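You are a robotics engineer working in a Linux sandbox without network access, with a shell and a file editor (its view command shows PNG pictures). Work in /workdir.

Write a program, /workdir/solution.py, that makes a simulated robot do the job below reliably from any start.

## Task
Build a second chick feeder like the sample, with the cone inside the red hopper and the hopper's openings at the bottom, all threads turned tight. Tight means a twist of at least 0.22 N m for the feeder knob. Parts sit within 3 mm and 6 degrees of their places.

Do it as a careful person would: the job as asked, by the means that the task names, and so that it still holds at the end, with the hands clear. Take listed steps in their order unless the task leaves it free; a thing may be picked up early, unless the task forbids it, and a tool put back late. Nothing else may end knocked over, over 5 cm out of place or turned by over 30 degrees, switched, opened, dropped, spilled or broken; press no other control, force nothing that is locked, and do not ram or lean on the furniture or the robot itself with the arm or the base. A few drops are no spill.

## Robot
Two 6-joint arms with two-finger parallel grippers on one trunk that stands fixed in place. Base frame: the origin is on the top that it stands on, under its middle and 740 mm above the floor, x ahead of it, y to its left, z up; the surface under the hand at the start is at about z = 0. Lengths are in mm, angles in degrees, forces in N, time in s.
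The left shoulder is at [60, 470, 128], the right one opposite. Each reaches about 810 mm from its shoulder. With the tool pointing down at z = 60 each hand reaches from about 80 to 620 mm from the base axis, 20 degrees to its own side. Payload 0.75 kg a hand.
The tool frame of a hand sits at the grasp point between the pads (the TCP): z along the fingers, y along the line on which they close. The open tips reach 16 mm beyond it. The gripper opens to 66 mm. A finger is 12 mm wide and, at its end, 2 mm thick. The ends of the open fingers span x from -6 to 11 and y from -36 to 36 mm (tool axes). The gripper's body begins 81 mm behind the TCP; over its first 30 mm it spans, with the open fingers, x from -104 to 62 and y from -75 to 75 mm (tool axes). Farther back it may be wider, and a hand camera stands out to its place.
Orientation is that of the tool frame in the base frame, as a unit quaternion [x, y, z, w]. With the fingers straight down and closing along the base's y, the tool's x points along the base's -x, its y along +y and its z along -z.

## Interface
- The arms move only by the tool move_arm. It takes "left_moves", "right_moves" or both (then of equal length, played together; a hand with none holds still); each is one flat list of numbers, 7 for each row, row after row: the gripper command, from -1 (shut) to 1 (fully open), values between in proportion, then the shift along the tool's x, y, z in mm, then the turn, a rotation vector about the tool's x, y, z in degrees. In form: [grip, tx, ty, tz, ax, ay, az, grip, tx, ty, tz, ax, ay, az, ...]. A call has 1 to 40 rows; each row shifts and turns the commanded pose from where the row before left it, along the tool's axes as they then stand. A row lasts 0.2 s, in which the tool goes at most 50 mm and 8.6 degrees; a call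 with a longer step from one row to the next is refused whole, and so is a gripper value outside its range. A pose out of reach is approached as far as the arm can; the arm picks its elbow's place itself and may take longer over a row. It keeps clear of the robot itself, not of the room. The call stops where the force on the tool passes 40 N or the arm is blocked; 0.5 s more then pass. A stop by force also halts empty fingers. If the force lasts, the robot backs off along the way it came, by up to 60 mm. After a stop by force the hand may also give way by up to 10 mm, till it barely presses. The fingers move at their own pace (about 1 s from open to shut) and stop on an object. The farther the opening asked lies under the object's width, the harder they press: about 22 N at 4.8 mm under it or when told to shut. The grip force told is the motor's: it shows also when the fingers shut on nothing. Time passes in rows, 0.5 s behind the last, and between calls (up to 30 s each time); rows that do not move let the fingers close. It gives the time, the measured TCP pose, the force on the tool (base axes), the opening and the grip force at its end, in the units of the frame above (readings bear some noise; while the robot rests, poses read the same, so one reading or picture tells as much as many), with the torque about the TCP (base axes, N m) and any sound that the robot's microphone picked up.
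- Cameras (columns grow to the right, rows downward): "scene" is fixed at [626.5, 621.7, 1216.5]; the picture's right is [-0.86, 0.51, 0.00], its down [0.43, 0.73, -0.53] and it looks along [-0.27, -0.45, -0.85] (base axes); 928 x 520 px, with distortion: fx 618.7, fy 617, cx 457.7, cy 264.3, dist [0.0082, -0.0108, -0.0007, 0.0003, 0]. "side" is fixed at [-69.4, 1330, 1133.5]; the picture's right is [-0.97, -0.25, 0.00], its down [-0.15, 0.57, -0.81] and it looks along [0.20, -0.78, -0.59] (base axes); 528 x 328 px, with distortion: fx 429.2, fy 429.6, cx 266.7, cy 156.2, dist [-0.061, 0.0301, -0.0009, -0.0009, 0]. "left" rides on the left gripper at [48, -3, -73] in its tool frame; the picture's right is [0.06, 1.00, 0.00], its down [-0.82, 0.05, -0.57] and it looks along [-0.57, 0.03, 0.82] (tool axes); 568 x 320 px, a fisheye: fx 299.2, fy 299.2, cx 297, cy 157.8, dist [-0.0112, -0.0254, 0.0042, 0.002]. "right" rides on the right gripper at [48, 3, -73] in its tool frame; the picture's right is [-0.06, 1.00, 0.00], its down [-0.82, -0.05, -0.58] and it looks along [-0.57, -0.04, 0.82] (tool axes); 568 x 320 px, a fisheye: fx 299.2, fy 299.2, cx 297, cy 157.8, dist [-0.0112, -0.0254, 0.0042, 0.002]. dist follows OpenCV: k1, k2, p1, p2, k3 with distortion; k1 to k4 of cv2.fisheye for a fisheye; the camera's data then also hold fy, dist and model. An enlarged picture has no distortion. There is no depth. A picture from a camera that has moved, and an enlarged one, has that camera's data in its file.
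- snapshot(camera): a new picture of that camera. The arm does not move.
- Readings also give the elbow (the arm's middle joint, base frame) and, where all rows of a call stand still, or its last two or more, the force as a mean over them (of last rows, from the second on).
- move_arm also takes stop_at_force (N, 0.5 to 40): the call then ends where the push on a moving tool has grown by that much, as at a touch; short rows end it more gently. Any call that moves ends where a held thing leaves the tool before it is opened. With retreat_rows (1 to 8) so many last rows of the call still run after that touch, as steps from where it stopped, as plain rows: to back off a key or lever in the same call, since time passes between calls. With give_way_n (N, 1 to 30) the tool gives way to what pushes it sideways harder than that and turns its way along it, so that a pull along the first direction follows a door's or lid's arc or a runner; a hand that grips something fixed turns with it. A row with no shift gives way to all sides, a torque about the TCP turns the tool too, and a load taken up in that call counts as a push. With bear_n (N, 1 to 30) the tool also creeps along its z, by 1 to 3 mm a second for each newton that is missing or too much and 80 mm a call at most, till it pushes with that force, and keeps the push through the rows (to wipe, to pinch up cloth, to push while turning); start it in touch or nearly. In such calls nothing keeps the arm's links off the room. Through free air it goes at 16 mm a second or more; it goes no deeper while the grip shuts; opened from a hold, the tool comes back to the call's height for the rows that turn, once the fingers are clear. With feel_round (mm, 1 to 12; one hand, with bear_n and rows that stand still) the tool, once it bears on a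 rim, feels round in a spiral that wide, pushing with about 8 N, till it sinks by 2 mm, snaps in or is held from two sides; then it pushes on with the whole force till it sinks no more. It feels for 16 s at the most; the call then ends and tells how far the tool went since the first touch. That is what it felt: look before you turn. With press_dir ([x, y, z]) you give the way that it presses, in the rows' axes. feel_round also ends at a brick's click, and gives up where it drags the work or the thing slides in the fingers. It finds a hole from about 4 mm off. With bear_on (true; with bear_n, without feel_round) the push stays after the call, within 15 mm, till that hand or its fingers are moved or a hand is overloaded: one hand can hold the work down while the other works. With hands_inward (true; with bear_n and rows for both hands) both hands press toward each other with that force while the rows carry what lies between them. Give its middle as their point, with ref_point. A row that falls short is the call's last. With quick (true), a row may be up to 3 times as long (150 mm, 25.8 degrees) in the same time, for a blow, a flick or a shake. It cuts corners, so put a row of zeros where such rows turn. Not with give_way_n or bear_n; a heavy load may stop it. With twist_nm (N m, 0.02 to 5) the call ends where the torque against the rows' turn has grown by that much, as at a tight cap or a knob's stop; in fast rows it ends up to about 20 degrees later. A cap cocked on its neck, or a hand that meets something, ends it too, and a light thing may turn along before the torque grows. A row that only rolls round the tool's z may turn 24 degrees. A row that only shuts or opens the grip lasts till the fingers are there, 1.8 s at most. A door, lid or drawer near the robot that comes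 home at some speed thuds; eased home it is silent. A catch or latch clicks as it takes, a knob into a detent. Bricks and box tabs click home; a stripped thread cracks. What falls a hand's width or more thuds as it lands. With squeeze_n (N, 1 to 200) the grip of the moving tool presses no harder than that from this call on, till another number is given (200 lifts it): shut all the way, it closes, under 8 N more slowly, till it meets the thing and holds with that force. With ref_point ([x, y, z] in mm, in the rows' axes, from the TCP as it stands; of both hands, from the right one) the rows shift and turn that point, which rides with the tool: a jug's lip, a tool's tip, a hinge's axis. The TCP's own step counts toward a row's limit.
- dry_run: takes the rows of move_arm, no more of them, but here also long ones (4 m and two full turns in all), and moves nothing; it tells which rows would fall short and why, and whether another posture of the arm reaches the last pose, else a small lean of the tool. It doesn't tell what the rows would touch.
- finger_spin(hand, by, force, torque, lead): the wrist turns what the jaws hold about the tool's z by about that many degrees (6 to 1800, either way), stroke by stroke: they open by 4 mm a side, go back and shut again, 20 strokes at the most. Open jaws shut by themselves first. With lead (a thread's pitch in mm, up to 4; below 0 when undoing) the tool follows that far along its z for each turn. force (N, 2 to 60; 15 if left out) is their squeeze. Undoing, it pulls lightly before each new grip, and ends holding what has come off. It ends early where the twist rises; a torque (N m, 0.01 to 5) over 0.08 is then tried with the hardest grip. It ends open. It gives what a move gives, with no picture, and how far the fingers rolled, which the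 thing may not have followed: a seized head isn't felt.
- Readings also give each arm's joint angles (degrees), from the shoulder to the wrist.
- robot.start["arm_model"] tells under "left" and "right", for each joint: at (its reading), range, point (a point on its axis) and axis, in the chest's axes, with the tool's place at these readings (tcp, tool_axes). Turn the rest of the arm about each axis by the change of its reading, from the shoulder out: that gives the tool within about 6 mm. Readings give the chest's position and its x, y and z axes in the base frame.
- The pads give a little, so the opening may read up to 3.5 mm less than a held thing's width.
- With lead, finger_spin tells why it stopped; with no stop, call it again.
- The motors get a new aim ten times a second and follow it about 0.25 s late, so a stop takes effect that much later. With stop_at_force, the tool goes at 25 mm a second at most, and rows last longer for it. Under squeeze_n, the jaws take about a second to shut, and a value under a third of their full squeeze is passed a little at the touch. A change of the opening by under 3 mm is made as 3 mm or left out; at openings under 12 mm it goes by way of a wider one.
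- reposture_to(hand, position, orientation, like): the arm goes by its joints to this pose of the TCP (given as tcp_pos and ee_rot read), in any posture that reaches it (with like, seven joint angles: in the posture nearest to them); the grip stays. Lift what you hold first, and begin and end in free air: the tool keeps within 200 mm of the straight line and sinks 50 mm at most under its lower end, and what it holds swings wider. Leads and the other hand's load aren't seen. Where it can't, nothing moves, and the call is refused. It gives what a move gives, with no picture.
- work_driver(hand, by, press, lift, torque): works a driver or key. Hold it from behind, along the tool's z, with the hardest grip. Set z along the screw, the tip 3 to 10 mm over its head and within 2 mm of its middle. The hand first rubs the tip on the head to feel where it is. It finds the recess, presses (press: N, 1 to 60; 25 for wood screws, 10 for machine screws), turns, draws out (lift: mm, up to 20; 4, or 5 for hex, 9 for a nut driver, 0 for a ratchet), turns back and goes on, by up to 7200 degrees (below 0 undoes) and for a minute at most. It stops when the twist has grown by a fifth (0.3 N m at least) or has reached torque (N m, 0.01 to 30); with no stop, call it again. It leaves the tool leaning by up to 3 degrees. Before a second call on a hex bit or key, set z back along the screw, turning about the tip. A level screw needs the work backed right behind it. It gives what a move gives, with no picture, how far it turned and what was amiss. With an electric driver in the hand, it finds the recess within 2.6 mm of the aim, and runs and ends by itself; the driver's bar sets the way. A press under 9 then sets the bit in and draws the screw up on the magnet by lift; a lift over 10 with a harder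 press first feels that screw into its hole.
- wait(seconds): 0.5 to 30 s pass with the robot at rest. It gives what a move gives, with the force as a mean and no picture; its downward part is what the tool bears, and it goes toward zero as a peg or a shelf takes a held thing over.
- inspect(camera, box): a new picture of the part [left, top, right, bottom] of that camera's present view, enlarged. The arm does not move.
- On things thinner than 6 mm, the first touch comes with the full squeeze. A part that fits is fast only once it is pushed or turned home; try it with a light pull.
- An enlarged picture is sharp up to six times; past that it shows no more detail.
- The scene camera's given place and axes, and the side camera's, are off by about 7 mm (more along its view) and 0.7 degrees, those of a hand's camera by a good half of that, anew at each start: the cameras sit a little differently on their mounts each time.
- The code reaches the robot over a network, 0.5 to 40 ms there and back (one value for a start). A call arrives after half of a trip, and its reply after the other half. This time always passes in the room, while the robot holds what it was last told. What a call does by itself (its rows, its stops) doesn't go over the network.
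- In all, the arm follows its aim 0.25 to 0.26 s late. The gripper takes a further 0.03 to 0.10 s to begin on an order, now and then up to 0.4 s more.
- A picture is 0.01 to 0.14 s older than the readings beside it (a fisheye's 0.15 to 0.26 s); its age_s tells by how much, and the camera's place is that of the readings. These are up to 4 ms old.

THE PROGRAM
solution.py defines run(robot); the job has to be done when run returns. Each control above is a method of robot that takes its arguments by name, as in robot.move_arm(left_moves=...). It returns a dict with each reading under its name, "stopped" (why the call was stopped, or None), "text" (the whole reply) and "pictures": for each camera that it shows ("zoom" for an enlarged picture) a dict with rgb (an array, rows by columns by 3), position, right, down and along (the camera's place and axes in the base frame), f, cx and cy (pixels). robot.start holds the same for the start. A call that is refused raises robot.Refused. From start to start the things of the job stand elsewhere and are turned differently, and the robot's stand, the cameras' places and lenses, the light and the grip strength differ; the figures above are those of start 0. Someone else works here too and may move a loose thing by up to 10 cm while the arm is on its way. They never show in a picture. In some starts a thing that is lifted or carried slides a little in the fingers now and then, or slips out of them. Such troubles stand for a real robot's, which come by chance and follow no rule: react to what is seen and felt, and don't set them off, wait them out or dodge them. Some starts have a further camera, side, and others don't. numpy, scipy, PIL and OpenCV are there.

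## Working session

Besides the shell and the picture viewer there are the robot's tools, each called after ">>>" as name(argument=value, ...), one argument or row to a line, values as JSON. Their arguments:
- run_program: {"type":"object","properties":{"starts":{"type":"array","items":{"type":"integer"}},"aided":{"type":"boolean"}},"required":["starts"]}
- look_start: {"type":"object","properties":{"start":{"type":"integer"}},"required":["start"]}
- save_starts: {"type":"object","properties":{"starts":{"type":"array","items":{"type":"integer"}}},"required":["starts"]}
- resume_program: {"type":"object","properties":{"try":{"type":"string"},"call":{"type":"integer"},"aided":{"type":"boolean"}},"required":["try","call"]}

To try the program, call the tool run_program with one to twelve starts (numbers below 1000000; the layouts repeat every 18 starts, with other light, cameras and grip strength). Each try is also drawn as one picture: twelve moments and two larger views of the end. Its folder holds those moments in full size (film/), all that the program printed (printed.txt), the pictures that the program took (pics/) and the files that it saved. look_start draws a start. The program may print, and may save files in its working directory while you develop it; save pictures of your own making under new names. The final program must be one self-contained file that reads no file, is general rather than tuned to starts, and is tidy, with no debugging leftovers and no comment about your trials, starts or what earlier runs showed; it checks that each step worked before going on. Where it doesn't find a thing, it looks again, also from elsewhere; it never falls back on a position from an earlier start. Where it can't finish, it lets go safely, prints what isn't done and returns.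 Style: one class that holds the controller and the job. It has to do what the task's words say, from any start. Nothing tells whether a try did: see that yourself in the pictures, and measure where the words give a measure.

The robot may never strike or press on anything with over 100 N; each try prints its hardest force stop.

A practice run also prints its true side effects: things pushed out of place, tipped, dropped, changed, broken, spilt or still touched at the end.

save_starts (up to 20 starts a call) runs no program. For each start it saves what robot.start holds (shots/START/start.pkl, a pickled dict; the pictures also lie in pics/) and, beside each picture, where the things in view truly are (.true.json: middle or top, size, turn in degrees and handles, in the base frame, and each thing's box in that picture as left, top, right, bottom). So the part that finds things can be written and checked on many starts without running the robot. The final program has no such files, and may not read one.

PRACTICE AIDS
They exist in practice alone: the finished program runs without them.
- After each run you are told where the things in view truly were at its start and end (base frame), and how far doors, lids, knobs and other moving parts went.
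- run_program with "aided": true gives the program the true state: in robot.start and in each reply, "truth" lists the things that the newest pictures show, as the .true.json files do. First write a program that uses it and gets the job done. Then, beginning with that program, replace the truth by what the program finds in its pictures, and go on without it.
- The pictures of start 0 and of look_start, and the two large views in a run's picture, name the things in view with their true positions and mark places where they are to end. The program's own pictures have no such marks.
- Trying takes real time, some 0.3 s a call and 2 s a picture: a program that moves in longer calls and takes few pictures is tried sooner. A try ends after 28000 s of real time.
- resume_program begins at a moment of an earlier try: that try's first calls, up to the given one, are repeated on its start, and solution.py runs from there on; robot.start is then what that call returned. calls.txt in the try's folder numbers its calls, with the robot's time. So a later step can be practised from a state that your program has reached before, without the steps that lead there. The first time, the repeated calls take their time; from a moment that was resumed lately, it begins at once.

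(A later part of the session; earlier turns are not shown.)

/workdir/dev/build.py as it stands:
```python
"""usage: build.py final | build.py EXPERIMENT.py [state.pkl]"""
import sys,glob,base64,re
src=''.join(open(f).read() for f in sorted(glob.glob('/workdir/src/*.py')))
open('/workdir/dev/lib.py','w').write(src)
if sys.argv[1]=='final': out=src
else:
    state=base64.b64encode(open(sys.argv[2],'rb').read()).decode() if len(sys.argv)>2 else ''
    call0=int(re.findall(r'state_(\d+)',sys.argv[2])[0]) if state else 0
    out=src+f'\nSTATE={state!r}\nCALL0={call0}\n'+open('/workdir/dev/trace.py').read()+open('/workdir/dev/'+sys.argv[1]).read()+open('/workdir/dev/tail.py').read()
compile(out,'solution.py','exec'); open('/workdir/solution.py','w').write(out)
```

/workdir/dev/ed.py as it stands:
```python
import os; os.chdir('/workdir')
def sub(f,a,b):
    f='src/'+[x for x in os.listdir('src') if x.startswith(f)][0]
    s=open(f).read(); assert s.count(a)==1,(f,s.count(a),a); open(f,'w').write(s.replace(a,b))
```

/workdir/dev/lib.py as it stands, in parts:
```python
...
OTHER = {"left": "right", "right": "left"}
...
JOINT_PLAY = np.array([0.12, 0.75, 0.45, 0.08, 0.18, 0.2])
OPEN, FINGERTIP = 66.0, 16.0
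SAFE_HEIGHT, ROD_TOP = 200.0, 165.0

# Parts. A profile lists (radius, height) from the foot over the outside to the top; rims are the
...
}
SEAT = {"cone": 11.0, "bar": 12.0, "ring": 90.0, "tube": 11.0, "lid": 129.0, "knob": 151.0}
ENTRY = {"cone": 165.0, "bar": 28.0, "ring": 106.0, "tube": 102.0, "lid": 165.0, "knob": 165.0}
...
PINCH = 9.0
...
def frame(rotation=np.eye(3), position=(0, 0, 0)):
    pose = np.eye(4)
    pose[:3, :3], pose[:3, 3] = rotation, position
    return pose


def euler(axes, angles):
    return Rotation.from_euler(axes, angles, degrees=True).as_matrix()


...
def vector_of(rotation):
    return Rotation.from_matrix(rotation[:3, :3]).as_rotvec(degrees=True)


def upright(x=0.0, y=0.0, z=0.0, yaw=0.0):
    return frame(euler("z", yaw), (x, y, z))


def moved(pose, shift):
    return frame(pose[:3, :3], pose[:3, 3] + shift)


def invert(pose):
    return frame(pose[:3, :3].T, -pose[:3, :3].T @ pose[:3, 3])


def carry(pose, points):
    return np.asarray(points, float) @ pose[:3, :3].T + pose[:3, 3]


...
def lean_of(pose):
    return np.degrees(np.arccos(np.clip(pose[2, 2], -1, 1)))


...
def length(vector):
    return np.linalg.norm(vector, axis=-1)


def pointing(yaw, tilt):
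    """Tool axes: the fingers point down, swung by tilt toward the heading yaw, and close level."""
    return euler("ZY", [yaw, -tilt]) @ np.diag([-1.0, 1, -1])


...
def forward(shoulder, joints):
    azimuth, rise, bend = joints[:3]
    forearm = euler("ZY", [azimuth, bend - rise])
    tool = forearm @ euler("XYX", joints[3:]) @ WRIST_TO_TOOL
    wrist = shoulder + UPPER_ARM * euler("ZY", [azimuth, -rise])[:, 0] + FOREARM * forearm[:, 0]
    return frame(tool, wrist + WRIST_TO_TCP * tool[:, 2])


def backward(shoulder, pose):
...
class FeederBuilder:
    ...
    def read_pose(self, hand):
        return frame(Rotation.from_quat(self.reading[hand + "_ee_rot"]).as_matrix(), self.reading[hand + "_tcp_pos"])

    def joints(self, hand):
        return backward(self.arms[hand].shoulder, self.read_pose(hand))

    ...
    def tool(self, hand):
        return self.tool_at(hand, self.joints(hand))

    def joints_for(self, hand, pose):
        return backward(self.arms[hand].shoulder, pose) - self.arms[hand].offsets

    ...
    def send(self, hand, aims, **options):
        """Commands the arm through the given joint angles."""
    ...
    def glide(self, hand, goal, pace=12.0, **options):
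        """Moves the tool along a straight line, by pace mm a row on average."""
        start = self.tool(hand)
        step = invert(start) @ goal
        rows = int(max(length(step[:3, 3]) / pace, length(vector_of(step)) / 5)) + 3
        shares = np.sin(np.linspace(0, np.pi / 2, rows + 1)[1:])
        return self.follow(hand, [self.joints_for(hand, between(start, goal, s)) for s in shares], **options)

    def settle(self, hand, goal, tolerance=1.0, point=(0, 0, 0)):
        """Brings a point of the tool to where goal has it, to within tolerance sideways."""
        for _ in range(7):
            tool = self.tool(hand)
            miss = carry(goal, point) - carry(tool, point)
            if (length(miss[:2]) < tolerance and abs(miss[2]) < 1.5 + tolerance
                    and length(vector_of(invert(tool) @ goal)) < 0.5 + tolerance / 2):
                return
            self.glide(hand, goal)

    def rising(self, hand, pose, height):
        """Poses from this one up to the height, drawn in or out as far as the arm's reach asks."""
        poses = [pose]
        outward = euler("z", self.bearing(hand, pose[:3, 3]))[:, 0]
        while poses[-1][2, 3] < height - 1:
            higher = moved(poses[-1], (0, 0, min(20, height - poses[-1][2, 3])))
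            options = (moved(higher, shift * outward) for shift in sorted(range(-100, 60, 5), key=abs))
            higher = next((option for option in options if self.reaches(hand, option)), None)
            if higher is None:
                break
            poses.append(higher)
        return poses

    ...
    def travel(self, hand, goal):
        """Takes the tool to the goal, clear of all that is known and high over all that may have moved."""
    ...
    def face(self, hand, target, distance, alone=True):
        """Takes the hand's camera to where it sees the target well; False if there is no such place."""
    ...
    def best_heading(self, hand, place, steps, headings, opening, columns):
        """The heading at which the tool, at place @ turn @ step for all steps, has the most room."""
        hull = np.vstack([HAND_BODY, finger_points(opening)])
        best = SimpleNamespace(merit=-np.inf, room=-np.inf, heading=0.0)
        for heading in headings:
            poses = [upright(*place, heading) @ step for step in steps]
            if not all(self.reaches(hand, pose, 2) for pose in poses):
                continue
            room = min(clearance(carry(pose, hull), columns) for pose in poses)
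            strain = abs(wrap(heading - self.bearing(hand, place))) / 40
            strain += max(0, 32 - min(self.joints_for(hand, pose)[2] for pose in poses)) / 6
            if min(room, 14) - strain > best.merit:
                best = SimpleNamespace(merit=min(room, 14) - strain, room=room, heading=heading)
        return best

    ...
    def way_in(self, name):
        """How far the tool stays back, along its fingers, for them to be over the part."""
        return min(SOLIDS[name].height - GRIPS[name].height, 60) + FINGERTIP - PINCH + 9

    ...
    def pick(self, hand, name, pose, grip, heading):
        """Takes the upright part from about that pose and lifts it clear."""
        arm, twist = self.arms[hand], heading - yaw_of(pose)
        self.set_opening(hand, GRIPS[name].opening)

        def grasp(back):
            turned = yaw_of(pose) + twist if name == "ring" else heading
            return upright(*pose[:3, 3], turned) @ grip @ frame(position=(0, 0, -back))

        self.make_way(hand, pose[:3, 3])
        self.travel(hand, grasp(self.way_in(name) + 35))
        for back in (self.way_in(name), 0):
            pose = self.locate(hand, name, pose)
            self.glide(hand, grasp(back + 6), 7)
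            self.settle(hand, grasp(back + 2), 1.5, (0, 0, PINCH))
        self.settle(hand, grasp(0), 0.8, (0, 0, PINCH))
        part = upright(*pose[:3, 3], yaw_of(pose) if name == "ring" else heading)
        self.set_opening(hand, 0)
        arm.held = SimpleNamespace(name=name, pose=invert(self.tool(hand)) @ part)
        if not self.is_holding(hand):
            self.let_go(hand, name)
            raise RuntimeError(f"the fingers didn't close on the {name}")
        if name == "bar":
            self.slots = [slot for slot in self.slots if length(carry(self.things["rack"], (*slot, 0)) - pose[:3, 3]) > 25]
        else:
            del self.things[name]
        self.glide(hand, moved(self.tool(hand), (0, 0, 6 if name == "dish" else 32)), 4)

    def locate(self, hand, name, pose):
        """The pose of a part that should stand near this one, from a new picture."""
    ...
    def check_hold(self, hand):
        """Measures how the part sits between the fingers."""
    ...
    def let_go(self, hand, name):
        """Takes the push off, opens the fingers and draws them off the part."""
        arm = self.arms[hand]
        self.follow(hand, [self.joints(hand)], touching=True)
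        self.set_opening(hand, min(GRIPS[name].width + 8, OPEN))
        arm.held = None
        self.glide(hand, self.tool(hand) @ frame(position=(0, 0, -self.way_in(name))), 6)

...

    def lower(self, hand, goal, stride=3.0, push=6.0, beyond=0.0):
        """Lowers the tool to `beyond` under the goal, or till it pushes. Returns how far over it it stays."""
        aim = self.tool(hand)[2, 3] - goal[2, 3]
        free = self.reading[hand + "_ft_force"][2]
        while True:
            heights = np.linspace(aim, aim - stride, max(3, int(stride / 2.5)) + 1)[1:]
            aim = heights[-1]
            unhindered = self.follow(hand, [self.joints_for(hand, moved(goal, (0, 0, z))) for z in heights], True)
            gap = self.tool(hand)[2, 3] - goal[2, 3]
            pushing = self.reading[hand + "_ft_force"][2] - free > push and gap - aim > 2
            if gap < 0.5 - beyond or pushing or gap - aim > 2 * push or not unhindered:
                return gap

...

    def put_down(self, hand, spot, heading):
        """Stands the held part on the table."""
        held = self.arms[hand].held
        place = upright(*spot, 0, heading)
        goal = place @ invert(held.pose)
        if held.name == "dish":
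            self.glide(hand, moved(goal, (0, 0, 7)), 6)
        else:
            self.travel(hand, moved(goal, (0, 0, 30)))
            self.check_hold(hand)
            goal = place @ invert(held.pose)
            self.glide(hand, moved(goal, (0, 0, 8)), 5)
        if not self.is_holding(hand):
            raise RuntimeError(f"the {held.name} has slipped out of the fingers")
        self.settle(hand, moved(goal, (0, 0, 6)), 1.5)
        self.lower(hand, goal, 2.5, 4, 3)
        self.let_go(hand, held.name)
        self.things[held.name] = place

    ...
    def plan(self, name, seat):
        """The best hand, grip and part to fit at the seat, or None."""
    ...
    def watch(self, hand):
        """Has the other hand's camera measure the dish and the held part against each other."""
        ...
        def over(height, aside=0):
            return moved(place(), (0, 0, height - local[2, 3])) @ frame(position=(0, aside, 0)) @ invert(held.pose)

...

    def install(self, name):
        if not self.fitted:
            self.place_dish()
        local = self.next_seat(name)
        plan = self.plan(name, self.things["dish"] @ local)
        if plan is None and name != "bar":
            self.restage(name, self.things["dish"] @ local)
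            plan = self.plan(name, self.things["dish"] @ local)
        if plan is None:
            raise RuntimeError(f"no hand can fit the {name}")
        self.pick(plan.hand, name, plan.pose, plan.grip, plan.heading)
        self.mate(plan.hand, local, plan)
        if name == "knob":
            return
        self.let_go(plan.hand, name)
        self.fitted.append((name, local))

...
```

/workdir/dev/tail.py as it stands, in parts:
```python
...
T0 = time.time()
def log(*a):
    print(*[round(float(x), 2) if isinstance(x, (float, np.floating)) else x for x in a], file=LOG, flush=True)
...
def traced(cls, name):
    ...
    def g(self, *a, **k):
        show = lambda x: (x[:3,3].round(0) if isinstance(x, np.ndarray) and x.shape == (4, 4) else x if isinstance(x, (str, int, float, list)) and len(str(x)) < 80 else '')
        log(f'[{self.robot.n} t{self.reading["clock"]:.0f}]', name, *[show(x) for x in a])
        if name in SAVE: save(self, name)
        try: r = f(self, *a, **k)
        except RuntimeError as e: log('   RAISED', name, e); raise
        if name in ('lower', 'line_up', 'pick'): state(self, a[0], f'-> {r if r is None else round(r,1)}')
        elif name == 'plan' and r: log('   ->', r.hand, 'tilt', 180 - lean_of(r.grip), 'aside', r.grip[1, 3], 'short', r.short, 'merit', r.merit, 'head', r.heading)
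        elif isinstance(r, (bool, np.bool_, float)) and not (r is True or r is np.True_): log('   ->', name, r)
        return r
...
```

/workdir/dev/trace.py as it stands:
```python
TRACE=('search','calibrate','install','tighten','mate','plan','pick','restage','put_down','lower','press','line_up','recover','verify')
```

```bash
cd /workdir && dev/L 018_start32 . 46
```

```text
400 0 A calls 14 bend 87 0.6@5.4 2.3@-1.0 1.2@-2.3 0.4@-5.1 lean 0.35
400 0 A calls 12 bend 87 0.2@4.7 0.6@0.1 0.8@-2.1 0.7@-3.9 lean 0.27
400 0 A calls 17 bend 87 0.2@3.4 0.9@0.3 0.3@-3.4 0.7@-6.0 lean 0.17
400 0 B calls 4 bend 87 0.2@3.4 0.5@0.7 1.1@0.4 1.0@-1.6 lean 0.39
400 0 B calls 9 bend 87 0.4@2.3 1.3@0.7 1.6@-0.8 1.2@-4.1 lean 0.19
400 0 B calls 19 bend 87 2.0@3.8 1.8@2.1 2.2@0.9 2.3@-0.2 lean 0.42
400 0 C calls 15 bend 87 0.8@1.0 1.5@1.0 3.1@-1.1 3.3@-2.6 lean 0.53
400 0 C calls 11 bend 87 0.3@1.2 0.4@0.9 0.7@-1.6 0.9@-3.2 lean 0.19
400 0 C calls 8 bend 87 0.2@0.5 0.6@-1.7 1.6@-2.1 1.6@-4.8 lean 0.35
470 0 A calls 11 bend 68 0.4@3.6 0.9@-2.0 1.3@-3.8 1.7@-5.6 lean 0.11
470 0 A calls 18 bend 68 1.5@4.0 1.3@1.3 1.7@-3.8 1.1@-4.0 lean 0.11
470 0 A calls 15 bend 68 0.3@2.6 0.3@0.7 0.4@-1.9 0.3@-4.2 lean 0.04
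470 0 B calls 15 bend 68 2.4@-0.7 0.2@-0.9 2.0@-1.5 1.4@-5.6 lean 0.34
470 0 B calls 13 bend 68 2.2@5.2 2.9@1.9 3.8@-2.1 2.8@-2.2 lean 0.44
470 0 B calls 13 bend 68 1.2@2.4 1.6@2.3 1.8@2.2 1.6@0.2 lean 0.45
470 0 C calls 9 bend 68 0.3@4.6 0.9@4.2 0.5@3.9 0.8@-3.0 lean 0.16
470 0 C calls 18 bend 68 1.6@0.7 0.2@0.6 2.0@-0.6 1.8@-2.0 lean 0.42
470 0 C calls 21 bend 68 1.1@1.7 1.0@1.7 0.3@1.4 0.3@-1.0 lean 0.22
520 0 A calls 14 bend 50 0.3@1.3 0.4@0.4 0.5@-2.2 0.8@-3.2 lean 0.28
520 0 A calls 17 bend 50 0.9@4.6 2.4@-0.5 2.6@-1.8 3.8@-5.9 lean 0.89
520 0 A calls 16 bend 50 0.1@2.4 0.5@0.4 0.9@-1.0 1.7@-4.7 lean 0.25
520 0 B calls 16 bend 50 1.3@5.9 2.9@0.4 3.3@-2.3 3.1@-4.1 lean 0.43
520 0 B calls 13 bend 49 1.1@6.5 2.2@3.0 1.7@0.8 1.9@-0.3 lean 0.12
520 0 B calls 8 bend 50 0.3@1.8 0.8@0.3 0.7@-0.8 0.7@-3.5 lean 0.37
520 0 C calls 5 bend 49 0.4@4.4 2.4@6.6 0.7@-0.2 1.4@-0.4 lean 0.29
520 0 C calls 10 bend 50 1.1@1.2 2.3@1.0 2.4@-1.1 2.6@-3.0 lean 0.57
520 0 C calls 21 bend 49 0.4@2.2 1.4@2.4 1.4@1.1 1.7@-1.5 lean 0.27
557 0 A calls 17 bend 31 1.6@0.3 0.7@-0.5 0.6@-6.4 0.8@-7.5 lean 0.28
557 0 A calls 17 bend 30 3.7@8.1 2.4@1.5 1.9@0.2 2.5@-1.1 lean 0.48
557 0 A calls 10 bend 31 0.4@2.8 0.6@0.2 1.6@-3.3 0.7@-6.9 lean 0.22
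557 0 B calls 21 bend 31 1.9@-0.9 1.2@-0.4 1.2@-2.5 1.1@-9.3 lean 0.46
557 0 B calls 15 bend 31 1.0@0.9 2.1@-3.1 2.6@-5.4 2.7@-7.1 lean 0.41
557 0 B calls 7 bend 30 0.2@3.0 0.2@-2.4 0.5@-1.8 0.5@-4.3 lean 0.35
557 0 C calls 10 bend 31 0.8@0.2 1.4@-2.4 1.1@-4.2 1.3@-7.4 lean 0.33
557 0 C calls 15 bend 30 0.6@4.1 1.4@3.5 1.4@1.1 1.4@-1.2 lean 0.15
557 0 C calls 13 bend 30 0.1@4.4 0.6@-0.8 0.9@-3.9 0.6@-6.0 lean 0.35
557 30 A calls 14 bend 76 3.2@2.2 0.7@-0.8 0.7@-3.6 0.6@-6.0 lean 0.17
557 30 A calls 13 bend 76 0.3@3.0 1.0@0.7 1.2@-1.6 1.7@-3.9 lean 0.34
557 30 A calls 24 bend 76 0.7@2.2 1.9@-1.8 1.5@-3.5 1.5@-6.5 lean 0.2
557 30 B calls 10 bend 76 0.2@2.2 1.3@2.1 1.4@1.2 0.8@-1.1 lean 0.56
557 30 B calls 10 bend 76 1.2@1.3 1.4@0.2 0.5@-1.9 1.1@-2.9 lean 0.4
557 30 B calls 15 bend 76 0.9@1.6 2.7@2.0 1.9@-0.7 1.3@-3.6 lean 0.39
557 30 C calls 13 bend 76 1.5@1.8 3.7@3.2 3.3@0.2 3.6@-1.7 lean 0.94
557 30 C calls 11 bend 76 1.2@0.1 0.8@-1.4 1.5@-2.3 1.3@-4.9 lean 0.4
557 30 C calls 16 bend 76 1.3@2.4 2.0@2.8 1.6@0.2 1.8@-2.3 lean 0.53
left offsets [0.88 0.03 0.03 -1.1 2.66 -0.16] mount [-2.05 -2.96 -0.64]
```

```bash
cd /workdir && cat > dev/x5.py <<'E'
TRACE=()
def experiment(b):
    h='left'; arm=b.arms[h]
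    d=euler('z',-55)[:,0]*420
    b.travel(h,frame(pointing(-55,0),(60+d[0],470+d[1],230)))
    def series(tag,row,rows,n,hold=0):
        out=[]; T0=b.read_pose(h); q0=np.array(b.reading['left_joint angles'])
        for i in range(n):
            b.reading=b.robot.move_arm(left_moves=[1.0,*(np.array(row)/rows).tolist()]*rows+[1.0,0,0,0,0,0,0]*hold)
            S=invert(T0)@b.read_pose(h)
            out.append(np.r_[S[:3,3],vector_of(S)]-(i+1)*np.array(row))
        out=np.array(out); log(tag)
        for k,nm in enumerate(['x','y','z','rx','ry','rz']):
            if np.ptp(out[:,k])>0.15: log('  ',nm,' '.join(f'{v:.1f}' if k<3 else f'{v:.2f}' for v in out[:,k]))
    series('rz .3',(0,0,0,0,0,.3),1,16)
    series('rz -.3',(0,0,0,0,0,-.3),1,16)
    series('z 2.5 r1',(0,0,2.5,0,0,0),1,14)
    series('z 2.5 r3',(0,0,2.5,0,0,0),3,12,1)
    series('z 1 r1',(0,0,1,0,0,0),1,16)
    series('z 2.5 r10',(0,0,2.5,0,0,0),10,10)
    series('x 1 r1',(1,0,0,0,0,0),1,14)
    series('x -1 r1',(-1,0,0,0,0,0),1,14)
    series('y 1 r1',(0,1,0,0,0,0),1,12)
    series('y -1 r1',(0,-1,0,0,0,0),1,12)
    log(b.reading['text'][:1500])
E
python3 dev/build.py x5.py runs/013_start32/state_113.pkl
```

```text
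(no output)
```

>>> resume_program(
  try="013_start32",
  call=113,
)

```text
start 32: the program ran to its end; ended at 335 s after 137 calls; force stops 0; side effects: none; picture: runs/019_start32/film.png
truly, at the start (base frame, mm): feeder dish middle [217.0, 8.0, 83.0], turned -17.0 degrees; guard bar middle [313.0, 425.0, 51.0], turned -90.0 degrees; guard bar middle [313.0, 375.0, 51.0], turned -90.0 degrees; guard bar middle [313.0, 325.0, 51.0], turned -90.0 degrees; guard bar middle [313.0, 275.0, 51.0], turned -90.0 degrees; guard bar middle [257.0, 400.0, 51.0], turned -90.0 degrees; guard bar middle [257.0, 350.0, 51.0], turned -90.0 degrees; guard bar middle [257.0, 300.0, 51.0], turned -90.0 degrees; spreader cone middle [427.0, 229.0, 24.0], turned -145.0 degrees; guard ring middle [466.0, -274.0, 6.0], turned 72.0 degrees; hopper tube middle [436.0, 404.0, 63.0], turned 108.0 degrees; hopper lid middle [227.0, -180.0, 12.0], turned 116.0 degrees; feeder knob middle [456.0, -46.0, 16.0], turned -166.0 degrees; sample sign middle [610.0, 10.0, 30.0], turned -94.0 degrees; sample feeder middle [620.0, 240.0, 91.0], turned -80.0 degrees
truly, at the end (base frame, mm): feeder dish middle [218.0, 7.0, 83.0], turned -17.0 degrees; guard bar middle [313.0, 425.0, 51.0], turned -90.0 degrees; guard bar middle [313.0, 375.0, 51.0], turned -90.0 degrees; guard bar middle [313.0, 325.0, 51.0], turned -90.0 degrees; guard bar middle [313.0, 275.0, 51.0], turned -90.0 degrees; guard bar middle [257.0, 400.0, 51.0], turned -90.0 degrees; guard bar middle [257.0, 350.0, 51.0], turned -90.0 degrees; guard bar middle [257.0, 300.0, 51.0], turned -90.0 degrees; spreader cone middle [219.0, 6.0, 34.0], turned 130.0 degrees; guard ring middle [466.0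, -274.0, 6.0], turned 72.0 degrees; hopper tube middle [436.0, 404.0, 63.0], turned 108.0 degrees; hopper lid middle [227.0, -180.0, 12.0], turned 116.0 degrees; feeder knob middle [456.0, -46.0, 16.0], turned -166.0 degrees; sample sign middle [610.0, 10.0, 30.0], turned -94.0 degrees; sample feeder middle [620.0, 240.0, 91.0], turned -80.0 degrees
```

```bash
cd /workdir && dev/L 019_start32 . 70
```

```text
rz .3
 x -0.0 -0.0 -0.0 0.5 0.5 0.4 0.2 0.2 0.2 0.2 0.2 0.2 -0.2 -0.2 -0.2 -0.2
 y -0.5 -0.5 -0.5 -0.4 -0.4 -0.4 -0.4 -0.4 -0.4 -0.4 -0.4 -0.4 -0.4 -0.3 -0.3 -0.3
 z 0.1 0.1 0.1 -0.1 -0.1 -0.8 -1.3 -1.3 -1.3 -1.2 -1.2 -1.1 -1.3 -1.5 -1.5 -1.5
 rx 0.52 0.52 0.54 0.51 0.51 0.57 0.43 0.43 0.51 0.62 0.62 0.64 0.49 0.54 0.51 0.51
 ry -0.02 -0.02 -0.02 0.13 0.13 -0.03 -0.08 -0.08 0.02 -0.04 -0.04 -0.04 -0.09 -0.25 -0.10 -0.10
 rz 0.04 -0.26 0.01 0.07 -0.23 -0.03 0.25 -0.05 0.16 0.21 -0.09 0.18 0.29 -0.01 0.11 -0.19
rz -.3
 x 0.0 0.0 -0.1 -0.1 -0.1 -0.1 -0.1 -0.1 -0.2 -0.6 -0.6 -0.6 -0.7 -0.7 -0.7 -0.7
 y 0.0 0.0 -0.0 -0.0 -0.0 -0.0 -0.1 0.0 -0.2 -0.1 -0.1 -0.1 -0.2 -0.2 -0.2 -0.2
 z 0.0 0.0 0.0 0.0 0.2 0.2 0.3 0.5 0.7 0.3 0.4 0.4 0.4 0.4 0.4 0.4
 rx 0.00 0.00 -0.01 -0.01 0.12 0.12 0.12 -0.05 0.10 0.03 0.01 0.01 -0.02 -0.02 -0.02 -0.03
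 rz 0.30 0.60 0.74 0.89 0.51 0.81 0.86 0.81 0.95 0.99 0.62 0.92 0.40 0.70 0.90 0.95
z 2.5 r1
 x -0.8 -0.2 -0.4 -0.7 -0.4 -0.9 -0.2 -0.1 -0.7 -0.0 -0.1 -0.2 -0.4 -0.5
 y 0.1 0.1 0.1 0.1 -0.0 0.4 0.5 0.3 0.3 0.4 0.4 0.4 0.4 0.5
 z -2.2 -2.8 -4.6 -4.2 -3.0 -3.8 -3.1 -3.0 -3.7 -2.8 -3.6 -4.2 -4.2 -4.4
 ry -0.21 -0.16 -0.15 -0.15 -0.15 -0.21 -0.05 -0.05 -0.21 -0.05 -0.15 -0.15 -0.21 -0.21
 rz -0.16 -0.26 -0.41 -0.41 -0.41 -0.42 -0.26 -0.41 -0.42 -0.41 -0.41 -0.41 -0.42 -0.42
z 2.5 r3
 x -0.3 0.1 0.1 -0.3 -0.4 -0.1 0.5 0.3 -0.6 -0.6 -0.8 -0.4
 y -0.1 0.1 -0.1 -0.1 -0.1 0.0 -0.3 -0.3 -0.1 -0.1 -0.1 -0.3
 z 0.2 1.0 0.2 0.3 -0.0 0.8 0.2 -1.1 -0.7 -1.3 0.0 0.0
 ry 0.05 0.05 0.00 0.00 0.00 0.05 0.16 0.00 0.16 0.00 0.00 0.16
z 1 r1
 x 0.3 0.2 0.2 0.5 0.3 0.3 -0.1 -0.0 -0.4 -0.4 -0.3 -0.3 -0.1 0.0 0.4 0.4
 y 0.2 0.1 0.3 0.2 0.3 -0.0 0.0 0.1 0.1 0.1 0.1 0.2 0.1 0.2 0.4 0.0
 z 0.1 -0.2 -0.5 -0.7 -1.0 -1.2 -1.3 -0.7 -0.9 -0.3 -0.8 0.1 -0.5 -0.6 -0.6 -1.1
 ry 0.00 0.00 0.00 0.00 0.00 -0.16 -0.16 -0.16 -0.16 -0.16 -0.16 0.00 0.00 0.00 0.00 0.00
z 2.5 r10
 x -0.1 -0.6 -0.2 0.2 0.3 -0.3 -0.0 0.1 0.1 -0.3
 y 0.0 0.1 0.0 0.0 0.1 -0.1 -0.0 -0.0 0.1 0.2
 z 0.7 -0.4 -0.7 -0.5 -1.4 -2.4 -2.0 -2.9 -3.4 -4.0
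 ry 0.00 -0.16 0.00 0.00 0.00 -0.10 0.00 0.00 0.00 0.00
x 1 r1
 x 0.1 0.4 0.3 -0.2 0.2 0.4 0.7 1.1 0.5 0.8 0.4 0.5 -0.2 0.4
 y -0.3 -0.2 -0.4 -0.4 -0.5 -0.4 -0.3 -0.6 -0.5 -0.5 -0.7 0.0 0.0 -0.5
 z 1.5 3.6 4.7 5.4 7.2 9.3 10.4 10.3 10.3 9.8 10.7 10.5 10.2 10.0
 ry 0.16 0.41 0.41 0.57 0.77 0.92 1.18 1.18 1.18 1.18 1.18 1.18 1.18 1.18
 rz 0.00 0.00 0.00 0.00 0.00 0.00 0.00 0.00 0.00 0.00 0.00 -0.15 -0.15 -0.15
x -1 r1
 x 1.1 2.2 3.0 2.7 3.4 3.2 2.9 3.5 2.8 2.4 3.0 2.0 1.5 2.0
 y 0.8 0.8 0.9 0.9 0.8 0.8 0.7 1.0 1.0 0.8 0.9 0.9 1.1 1.1
 z 0.4 0.4 0.2 -1.1 -1.4 -3.3 -4.6 -5.3 -6.8 -7.2 -6.8 -6.6 -6.2 -6.8
 ry 0.00 0.00 0.00 -0.16 -0.16 -0.41 -0.62 -0.67 -0.93 -0.93 -0.93 -0.93 -0.93 -0.93
y 1 r1
 x -0.6 -0.2 -0.2 -0.4 -0.5 -0.4 -0.3 -0.2 0.0 -0.0 -0.7 -0.7
 y -0.9 -1.3 -1.8 -1.5 -1.6 -1.6 -1.4 -1.3 -1.3 -1.5 -1.5 -1.7
 z -0.5 -0.5 -0.5 -0.5 -0.5 -0.4 -0.5 -0.4 -0.4 -0.4 -0.5 -0.9
 rx 0.00 -0.00 -0.00 -0.00 -0.00 -0.00 -0.16 -0.16 -0.11 -0.11 -0.16 -0.16
 rz 0.00 -0.16 -0.16 -0.16 -0.16 -0.16 -0.15 -0.15 -0.15 -0.15 -0.15 -0.15
y -1 r1
 x -0.1 -0.1 -0.1 -0.1 0.1 -0.1 0.0 -0.1 -0.2 -0.2 -0.3 -0.4
 y 0.9 1.9 2.9 3.4 3.1 3.3 2.6 3.1 2.3 3.3 3.5 3.9
 z 0.0 0.0 0.0 0.0 0.3 -0.1 0.2 0.2 0.2 0.2 0.1 -0.1
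 rx 0.00 0.00 0.00 0.00 0.00 0.00 0.00 0.16 0.16 0.16 0.16 0.16
clock: 334.7
left_tcp_pos: [309.4, 108.3, 133.8]
left_ee_rot: [0.476, 0.879, -0.014, 0.029]
left_ft_force: [-0.2, 0.7, 0.2]
left_moment: [-0.02, 0.02, -0.01]
left_grip_width: 65.7
left_finger_force: 0.1
left_joint angles: [55.5, 14.9, 0.0, 88.5, -0.1, 72.9, -1.5]
left_elbow: [136.0, 358.9, 403.0]
right_tcp_pos: [328.7, -447.2, 333.6]
right_ee_rot: [-0.038, 0.999, 0.011, 0.011]
right_ft_force: [2.0, -0.4, 2.4]
right_moment: [0.0, -0.01, 0.02]
right_grip_width: 66.1
```

```bash
cd /workdir && cat > dev/x5.py <<'E'
TRACE=()
def nudge(self,hand,shift,comp):
    arm=self.arms[hand]; aim=forward(arm.shoulder,arm.aim)
    new=backward(arm.shoulder,moved(aim,shift))
    d=new[0]-arm.aim[0]
    if abs(d)>0.04 and np.sign(d)!=arm.sense[0]:
        arm.sense[0]=np.sign(d); new[0]+=np.sign(d)*comp
    self.send(hand,[new])
def experiment(b):
    h='left'; arm=b.arms[h]
    for dist,tilt in ((420,0),(520,0),(557,0),(557,30)):
      for var,gain,comp in (('D',0.8,0),('E',0.7,0.22)):
        for rep in range(3):
            d=euler('z',-55+rep)[:,0]*dist
            grip=frame(pointing(0,tilt),(0,0,62))@frame(position=(0,0,-9))
            arm.held=SimpleNamespace(name='bar',pose=invert(grip))
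            place=upright(60+d[0],470+d[1],40,-55+(rep-1)*30*(tilt==0))
            up=moved(place,(-20*(rep-1)-5,20*(rep-1)+5,35))@grip
            b.glide(h,up) if length(b.tool(h)[:2,3]-place[:2,3])<100 and b.tool(h)[2,3]<160 else b.travel(h,up)
            b.glide(h,moved(place,(0,0,24))@grip)
            b.glide(h,moved(place,(0,0,14))@grip,4)
            foot=lambda:(b.tool(h)@arm.held.pose)[:3,3]-place[:3,3]
            out=[foot()]
            for k in range(14):
                miss=(0,0,2.5)-foot()
                if length(miss[:2])<0.6 and abs(miss[2])<1.3: break
                nudge(b,h,np.r_[gain*miss[:2],np.clip(0.7*miss[2],-3,3)],comp); out.append(foot())
            ent=[]
            for k in range(3):
                nudge(b,h,np.r_[-0.4*foot()[:2],-2.5],comp); ent.append(foot())
            log(dist,tilt,var,' '.join(f'{length(o[:2]):.1f}@{o[2]:.0f}' for o in out),'|',' '.join(f'{length(o[:2]):.1f}@{o[2]:.1f}' for o in ent),'lean',lean_of(b.tool(h)@arm.held.pose))
            arm.sag=arm.aim-b.joints(h)-arm.sense*JOINT_PLAY
    arm.held=None
E
python3 dev/build.py x5.py runs/013_start32/state_113.pkl
```

```text
(no output)
```

>>> resume_program(
  try="013_start32",
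  call=113,
)

```text
start 32: the program ran to its end; ended at 573 s after 306 calls; force stops 0; side effects: none; picture: runs/020_start32/film.png
truly, at the start (base frame, mm): feeder dish middle [217.0, 8.0, 83.0], turned -17.0 degrees; guard bar middle [313.0, 425.0, 51.0], turned -90.0 degrees; guard bar middle [313.0, 375.0, 51.0], turned -90.0 degrees; guard bar middle [313.0, 325.0, 51.0], turned -90.0 degrees; guard bar middle [313.0, 275.0, 51.0], turned -90.0 degrees; guard bar middle [257.0, 400.0, 51.0], turned -90.0 degrees; guard bar middle [257.0, 350.0, 51.0], turned -90.0 degrees; guard bar middle [257.0, 300.0, 51.0], turned -90.0 degrees; spreader cone middle [427.0, 229.0, 24.0], turned -145.0 degrees; guard ring middle [466.0, -274.0, 6.0], turned 72.0 degrees; hopper tube middle [436.0, 404.0, 63.0], turned 108.0 degrees; hopper lid middle [227.0, -180.0, 12.0], turned 116.0 degrees; feeder knob middle [456.0, -46.0, 16.0], turned -166.0 degrees; sample sign middle [610.0, 10.0, 30.0], turned -94.0 degrees; sample feeder middle [620.0, 240.0, 91.0], turned -80.0 degrees
truly, at the end (base frame, mm): feeder dish middle [218.0, 7.0, 83.0], turned -17.0 degrees; guard bar middle [313.0, 425.0, 51.0], turned -90.0 degrees; guard bar middle [313.0, 375.0, 51.0], turned -90.0 degrees; guard bar middle [313.0, 325.0, 51.0], turned -90.0 degrees; guard bar middle [313.0, 275.0, 51.0], turned -90.0 degrees; guard bar middle [257.0, 400.0, 51.0], turned -90.0 degrees; guard bar middle [257.0, 350.0, 51.0], turned -90.0 degrees; guard bar middle [257.0, 300.0, 51.0], turned -90.0 degrees; spreader cone middle [219.0, 6.0, 34.0], turned 130.0 degrees; guard ring middle [466.0, -274.0, 6.0], turned 72.0 degrees; hopper tube middle [436.0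, 404.0, 63.0], turned 108.0 degrees; hopper lid middle [227.0, -180.0, 12.0], turned 116.0 degrees; feeder knob middle [456.0, -46.0, 16.0], turned -166.0 degrees; sample sign middle [610.0, 10.0, 30.0], turned -94.0 degrees; sample feeder middle [620.0, 240.0, 91.0], turned -80.0 degrees
```

```bash
cd /workdir && dev/L $(ls runs | tail -1) . 24
```

```text
420 0 D 1.5@12 1.1@9 1.5@7 0.4@4 | 0.3@1.4 0.6@-1.0 0.7@-3.5 lean 0.21
420 0 D 1.2@13 0.9@10 0.7@7 0.9@4 0.8@3 0.1@2 | 1.0@-0.0 0.7@-2.5 0.5@-4.9 lean 0.22
420 0 D 0.5@13 0.2@10 0.3@8 0.3@4 0.2@3 | 0.2@-0.0 0.2@-2.3 0.3@-5.0 lean 0.26
420 0 E 1.2@14 0.7@10 0.4@7 0.8@5 0.4@3 | 0.6@1.0 0.3@-1.8 0.3@-4.4 lean 0.19
420 0 E 1.2@13 0.9@10 0.7@8 0.9@4 0.7@3 0.7@1 0.7@1 0.7@1 1.4@1 1.2@2 0.2@2 | 0.1@2.1 1.6@0.4 2.7@-1.2 lean 0.33
420 0 E 0.9@13 0.2@11 0.3@8 0.5@5 0.4@3 | 0.2@0.2 0.8@-3.2 0.1@-4.5 lean 0.43
520 0 D 0.8@15 0.5@12 0.7@9 0.6@6 0.6@5 0.8@2 0.8@2 1.0@2 0.4@4 0.4@4 0.6@4 0.9@3 0.9@3 0.5@0 0.7@0 | 0.7@0.2 0.5@-1.1 0.2@-4.9 lean 0.36
520 0 D 0.8@13 1.1@9 0.1@6 1.0@5 0.9@0 1.0@0 1.2@2 0.5@2 | 0.5@2.0 1.8@1.2 1.3@-2.6 lean 0.48
520 0 D 0.8@14 0.5@11 0.5@8 0.8@4 0.7@3 0.4@3 | 1.3@1.1 0.8@-1.8 0.5@-4.3 lean 0.24
520 0 E 0.4@15 0.3@13 0.5@9 0.3@7 0.5@4 | 0.4@1.9 0.1@-0.4 0.4@-1.4 lean 0.72
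520 0 E 2.9@11 2.8@8 2.1@3 0.4@2 | 1.9@1.9 1.8@-1.8 1.1@-4.8 lean 0.62
520 0 E 1.7@12 1.7@10 0.3@8 0.8@3 0.8@3 1.3@1 0.3@1 0.2@2 | 0.2@1.8 1.4@0.8 1.6@-2.7 lean 0.62
557 0 D 2.2@14 2.3@12 0.9@11 1.1@11 0.6@3 0.6@2 | 0.7@-0.5 0.6@-0.5 1.3@-1.1 lean 0.36
557 0 D 2.4@11 1.9@11 1.3@11 1.2@13 1.4@5 0.7@-1 1.5@-1 0.8@7 1.5@7 1.1@-4 0.6@1 0.5@5 1.2@5 0.1@0 0.6@0 | 0.2@-1.3 0.3@-4.1 0.4@-8.0 lean 0.59
557 0 D 0.8@10 0.1@9 0.2@4 0.6@1 0.7@1 0.3@5 0.8@3 0.8@3 1.1@3 1.1@0 1.1@0 0.0@4 0.2@4 0.9@4 0.6@0 | 0.5@-3.3 0.2@-5.5 0.1@-8.2 lean 0.56
557 0 E 0.7@16 1.0@12 1.2@9 0.5@9 1.4@9 0.5@0 0.5@0 1.5@0 1.0@8 0.7@5 0.4@-0 1.3@-0 1.2@6 0.5@1 0.4@3 | 0.7@1.0 0.7@-3.3 0.8@-5.3 lean 0.46
557 0 E 2.8@8 2.4@8 1.2@3 0.4@2 | 1.3@1.9 0.3@-5.7 0.8@-8.4 lean 1.34
557 0 E 0.7@15 0.3@10 0.6@5 1.1@1 1.1@1 0.3@8 1.2@7 0.5@-0 0.6@-1 0.7@5 0.8@5 0.5@-1 1.7@-1 1.3@8 1.0@4 | 0.8@-1.6 0.8@-4.8 0.7@-5.6 lean 0.4
557 30 D 1.4@15 1.1@12 1.2@9 1.5@7 0.4@3 | 0.3@0.5 0.8@-2.8 0.9@-6.0 lean 0.28
557 30 D 1.5@13 1.3@10 1.4@7 1.1@3 1.4@1 1.1@0 0.7@2 0.6@2 0.5@2 | 0.6@1.4 1.5@0.7 2.3@-0.4 lean 0.21
557 30 D 1.6@12 1.3@8 0.6@5 0.6@3 | 1.3@1.7 1.1@-0.2 0.6@-2.2 lean 0.41
557 30 E 1.3@14 0.2@11 0.4@9 0.1@5 0.7@4 0.6@3 | 0.2@0.9 0.8@-2.0 0.5@-4.8 lean 0.31
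557 30 E 1.6@12 0.7@11 0.1@7 0.6@4 0.3@2 | 0.4@0.0 0.9@-2.1 0.7@-5.2 lean 0.5
557 30 E 2.2@13 1.1@10 0.8@7 0.7@4 0.6@3 | 0.3@-0.1 0.0@-1.8 1.0@-5.0 lean 0.24
```

```bash
cd /workdir && python3 - <<'E'
import sys,re; sys.path.insert(0,'dev')
from ed import sub
def cut(f,start,end,new):
    import os
    f='src/'+[x for x in os.listdir('src') if x.startswith(f)][0]
    s=open(f).read(); a=s.index(start); b=s.index(end,a) if end else len(s); open(f,'w').write(s[:a]+new+s[b:])
open('dev/ed.py','a').write('''def cut(f,start,end,new):
    f='src/'+[x for x in os.listdir('src') if x.startswith(f)][0]
    s=open(f).read(); assert s.count(start)==1,(s.count(start),start); a=s.index(start); b=s.index(end,a+1) if end else len(s); open(f,'w').write(s[:a]+new+s[b:])
''')
cut('c_','    def settle(self','    def rising(','''    def advance(self, hand, goal, point, stride=3.0, way=DOWN, slack=0.0, beyond=0.0, push=9.0):
        """Steps a point of the tool one way to where goal has it, or that far beyond, or till it pushes.

        Each step steers out what the point is off to the side by more than slack. Never turning
        back keeps the joints' friction steady. Returns how far short of its goal the point stays.
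        """
        arm, target = self.arms[hand], carry(goal, point)
        miss = target - carry(self.tool(hand), point)
        free, trailing = np.dot(self.reading[hand + "_ft_force"], way), 0.0
        for _ in range(60):
            gap = miss @ way
            force = np.dot(self.reading[hand + "_ft_force"], way)
            if gap + beyond < 0.7 or (free - force > push and trailing > 2) or trailing > 1.1 * push:
                break
            step = min(max(gap / 3, 3), stride, gap + beyond + 0.3)
            aside = (miss - gap * way) * max(0, 1 - slack / (length(miss - gap * way) + 1e-6))
            aim, shares = forward(arm.shoulder, arm.aim), np.linspace(0, 1, int(step / 3.5) + 2)[1:]
            if not self.send(hand, [backward(arm.shoulder, moved(aim, s * (step * way + 0.7 * aside))) for s in shares]):
                return (target - carry(self.tool(hand), point)) @ way
            miss = target - carry(self.tool(hand), point)
            trailing = max(0, trailing + step - 1.1 * (gap - miss @ way))
            if trailing < 1:
                free = 0.5 * (free + np.dot(self.reading[hand + "_ft_force"], way))
                arm.sag = arm.aim - self.joints(hand) - arm.sense * JOINT_PLAY
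        return miss @ way

''')
sub('a_','SAFE_HEIGHT, ROD_TOP = 200.0, 165.0','SAFE_HEIGHT, ROD_TOP = 200.0, 165.0\nDOWN = np.array([0.0, 0, -1])')
sub('a_','SEAT = {"cone": 11.0, "bar": 12.0, "ring": 90.0, "tube": 11.0, "lid": 129.0, "knob": 151.0}','SEAT = {"cone": 10.5, "bar": 12.0, "ring": 90.0, "tube": 10.5, "lid": 128.5, "knob": 151.0}')
sub('e_','''        for back in (self.way_in(name), 0):
            pose = self.locate(hand, name, pose)
            self.glide(hand, grasp(back + 6), 7)
            self.settle(hand, grasp(back + 2), 1.5, (0, 0, PINCH))
        self.settle(hand, grasp(0), 0.8, (0, 0, PINCH))
''','''        pose = self.locate(hand, name, pose)
        for back in (18, 6):
            self.glide(hand, grasp(self.way_in(name) + back), 6)
        pose = self.locate(hand, name, pose)
        if self.advance(hand, grasp(0), (0, 0, PINCH), 8, grasp(0)[:3, 2]) > 3:
            self.let_go(hand, name)
            raise RuntimeError(f"the fingers didn't get round the {name}")
''')
cut('e_','    def lower(self','    def put_down(','')
sub('e_','''            self.glide(hand, moved(goal, (0, 0, 8)), 5)
''','''            self.glide(hand, moved(goal, (0, 0, 12)), 5)
''')
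sub('e_','''        self.settle(hand, moved(goal, (0, 0, 6)), 1.5)
        self.lower(hand, goal, 2.5, 4, 3)
''','''        self.advance(hand, goal, held.pose[:3, 3], slack=2, beyond=4, push=6)
''')
cut('z_','''        self.check_hold(hand)
        if name == "ring":''','    def install(','''        foot = held.pose[:3, 3]
        for attempt in range(5):
            self.check_hold(hand)
            if name == "ring":
                if not self.face(OTHER[hand], seat[:3, 3], 300, alone=False) or not self.watch(hand):
                    raise RuntimeError("the ring and the bars can't be seen together")
            else:
                self.locate(hand, "dish", self.things["dish"])
            if name != "bar" and not attempt:
                self.glide(hand, over(ROD_TOP + 20), 8)
            if name in ("ring", "tube"):
                self.glide(hand, over(ENTRY[name] + 26), 6)
            self.glide(hand, over(ENTRY[name] + 13), 4)
            if name == "ring":
                self.watch(hand)
            self.advance(hand, over(ENTRY[name] + 1), held.pose[:3, 3])
            if name == "knob":
                return self.advance(hand, over(local[2, 3]), held.pose[:3, 3], 2, slack=0.3, push=6)
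            if self.advance(hand, over(ENTRY[name] - 7), held.pose[:3, 3], slack=0.5) < 2:
                break
            self.glide(hand, over(ENTRY[name] + 24), 4)
        gap = self.advance(hand, over(local[2, 3] + plan.short), held.pose[:3, 3], 10, slack=1.2,
                           beyond=0 if plan.short else 4)
        if gap > 3:
            raise RuntimeError(f"the {name} didn't go home")
        return gap

''')
sub('z_','        foot = held.pose[:3, 3]\n','')
sub('e_','strain += max(0, 32 - min(self.joints_for(hand, pose)[2] for pose in poses)) / 6','strain += max(0, 50 - min(self.joints_for(hand, pose)[2] for pose in poses)) / 4')
E
sed -i "s/if name in ('lower', 'line_up', 'pick')/if name in ('advance', 'pick')/" dev/tail.py
cat > dev/x4.py <<'E'
TRACE=('search','calibrate','install','tighten','mate','plan','pick','restage','put_down','advance','press','recover','verify','watch')
def experiment(b):
    order=['cone']+['bar']*7+['ring','tube','lid','knob']
    for name in order[len(b.fitted):]: b.install(name)
E
python3 dev/build.py x4.py runs/013_start32/state_113.pkl
```

```text
(no output)
```

>>> resume_program(
  try="013_start32",
  call=113,
)

```text
start 32: the program ran to its end; ended at 799 s after 421 calls; force stops 0; side effects: newfeeder lid is still touched; picture: runs/021_start32/film.png
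truly, at the start (base frame, mm): feeder dish middle [217.0, 8.0, 83.0], turned -17.0 degrees; guard bar middle [313.0, 425.0, 51.0], turned -90.0 degrees; guard bar middle [313.0, 375.0, 51.0], turned -90.0 degrees; guard bar middle [313.0, 325.0, 51.0], turned -90.0 degrees; guard bar middle [313.0, 275.0, 51.0], turned -90.0 degrees; guard bar middle [257.0, 400.0, 51.0], turned -90.0 degrees; guard bar middle [257.0, 350.0, 51.0], turned -90.0 degrees; guard bar middle [257.0, 300.0, 51.0], turned -90.0 degrees; spreader cone middle [427.0, 229.0, 24.0], turned -145.0 degrees; guard ring middle [466.0, -274.0, 6.0], turned 72.0 degrees; hopper tube middle [436.0, 404.0, 63.0], turned 108.0 degrees; hopper lid middle [227.0, -180.0, 12.0], turned 116.0 degrees; feeder knob middle [456.0, -46.0, 16.0], turned -166.0 degrees; sample sign middle [610.0, 10.0, 30.0], turned -94.0 degrees; sample feeder middle [620.0, 240.0, 91.0], turned -80.0 degrees
truly, at the end (base frame, mm): feeder dish middle [218.0, 6.0, 83.0], turned -17.0 degrees; guard bar middle [284.0, -14.0, 59.0], turned -85.0 degrees; guard bar middle [276.0, 45.0, 59.0], turned -146.0 degrees; guard bar middle [168.0, 54.0, 59.0], turned -107.0 degrees; guard bar middle [223.0, 76.0, 59.0], turned -122.0 degrees; guard bar middle [244.0, -58.0, 59.0], turned -137.0 degrees; guard bar middle [184.0, -53.0, 59.0], turned -120.0 degrees; guard bar middle [150.0, -3.0, 59.0], turned 163.0 degrees; spreader cone middle [219.0, 7.0, 34.0], turned 129.0 degrees; guard ring middle [219.0, 8.0, 96.0], turned 137.0 degrees; hopper tube middle [220.0, 8.0, 73.0], turned 52.0 degrees; hopper lid middle [218.0, 6.0, 145.0], turned 127.0 degrees; feeder knob middle [456.0, -46.0, 16.0], turned -166.0 degrees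; sample sign middle [610.0, 10.0, 30.0], turned -94.0 degrees
r = f(self, *a, **k)
             ~^^^^^^^^^^^^^^^
  File "solution.py", line 1347, in install
    self.mate(plan.hand, local, plan)
    ~~~~~~~~~^^^^^^^^^^^^^^^^^^^^^^^^
  File "solution.py", line 1414, in g
    try: r = f(self, *a, **k)
             ~^^^^^^^^^^^^^^^
  File "solution.py", line 1333, in mate
    raise RuntimeError(f"the {name} didn't go home")
RuntimeError: the lid didn't go home
```

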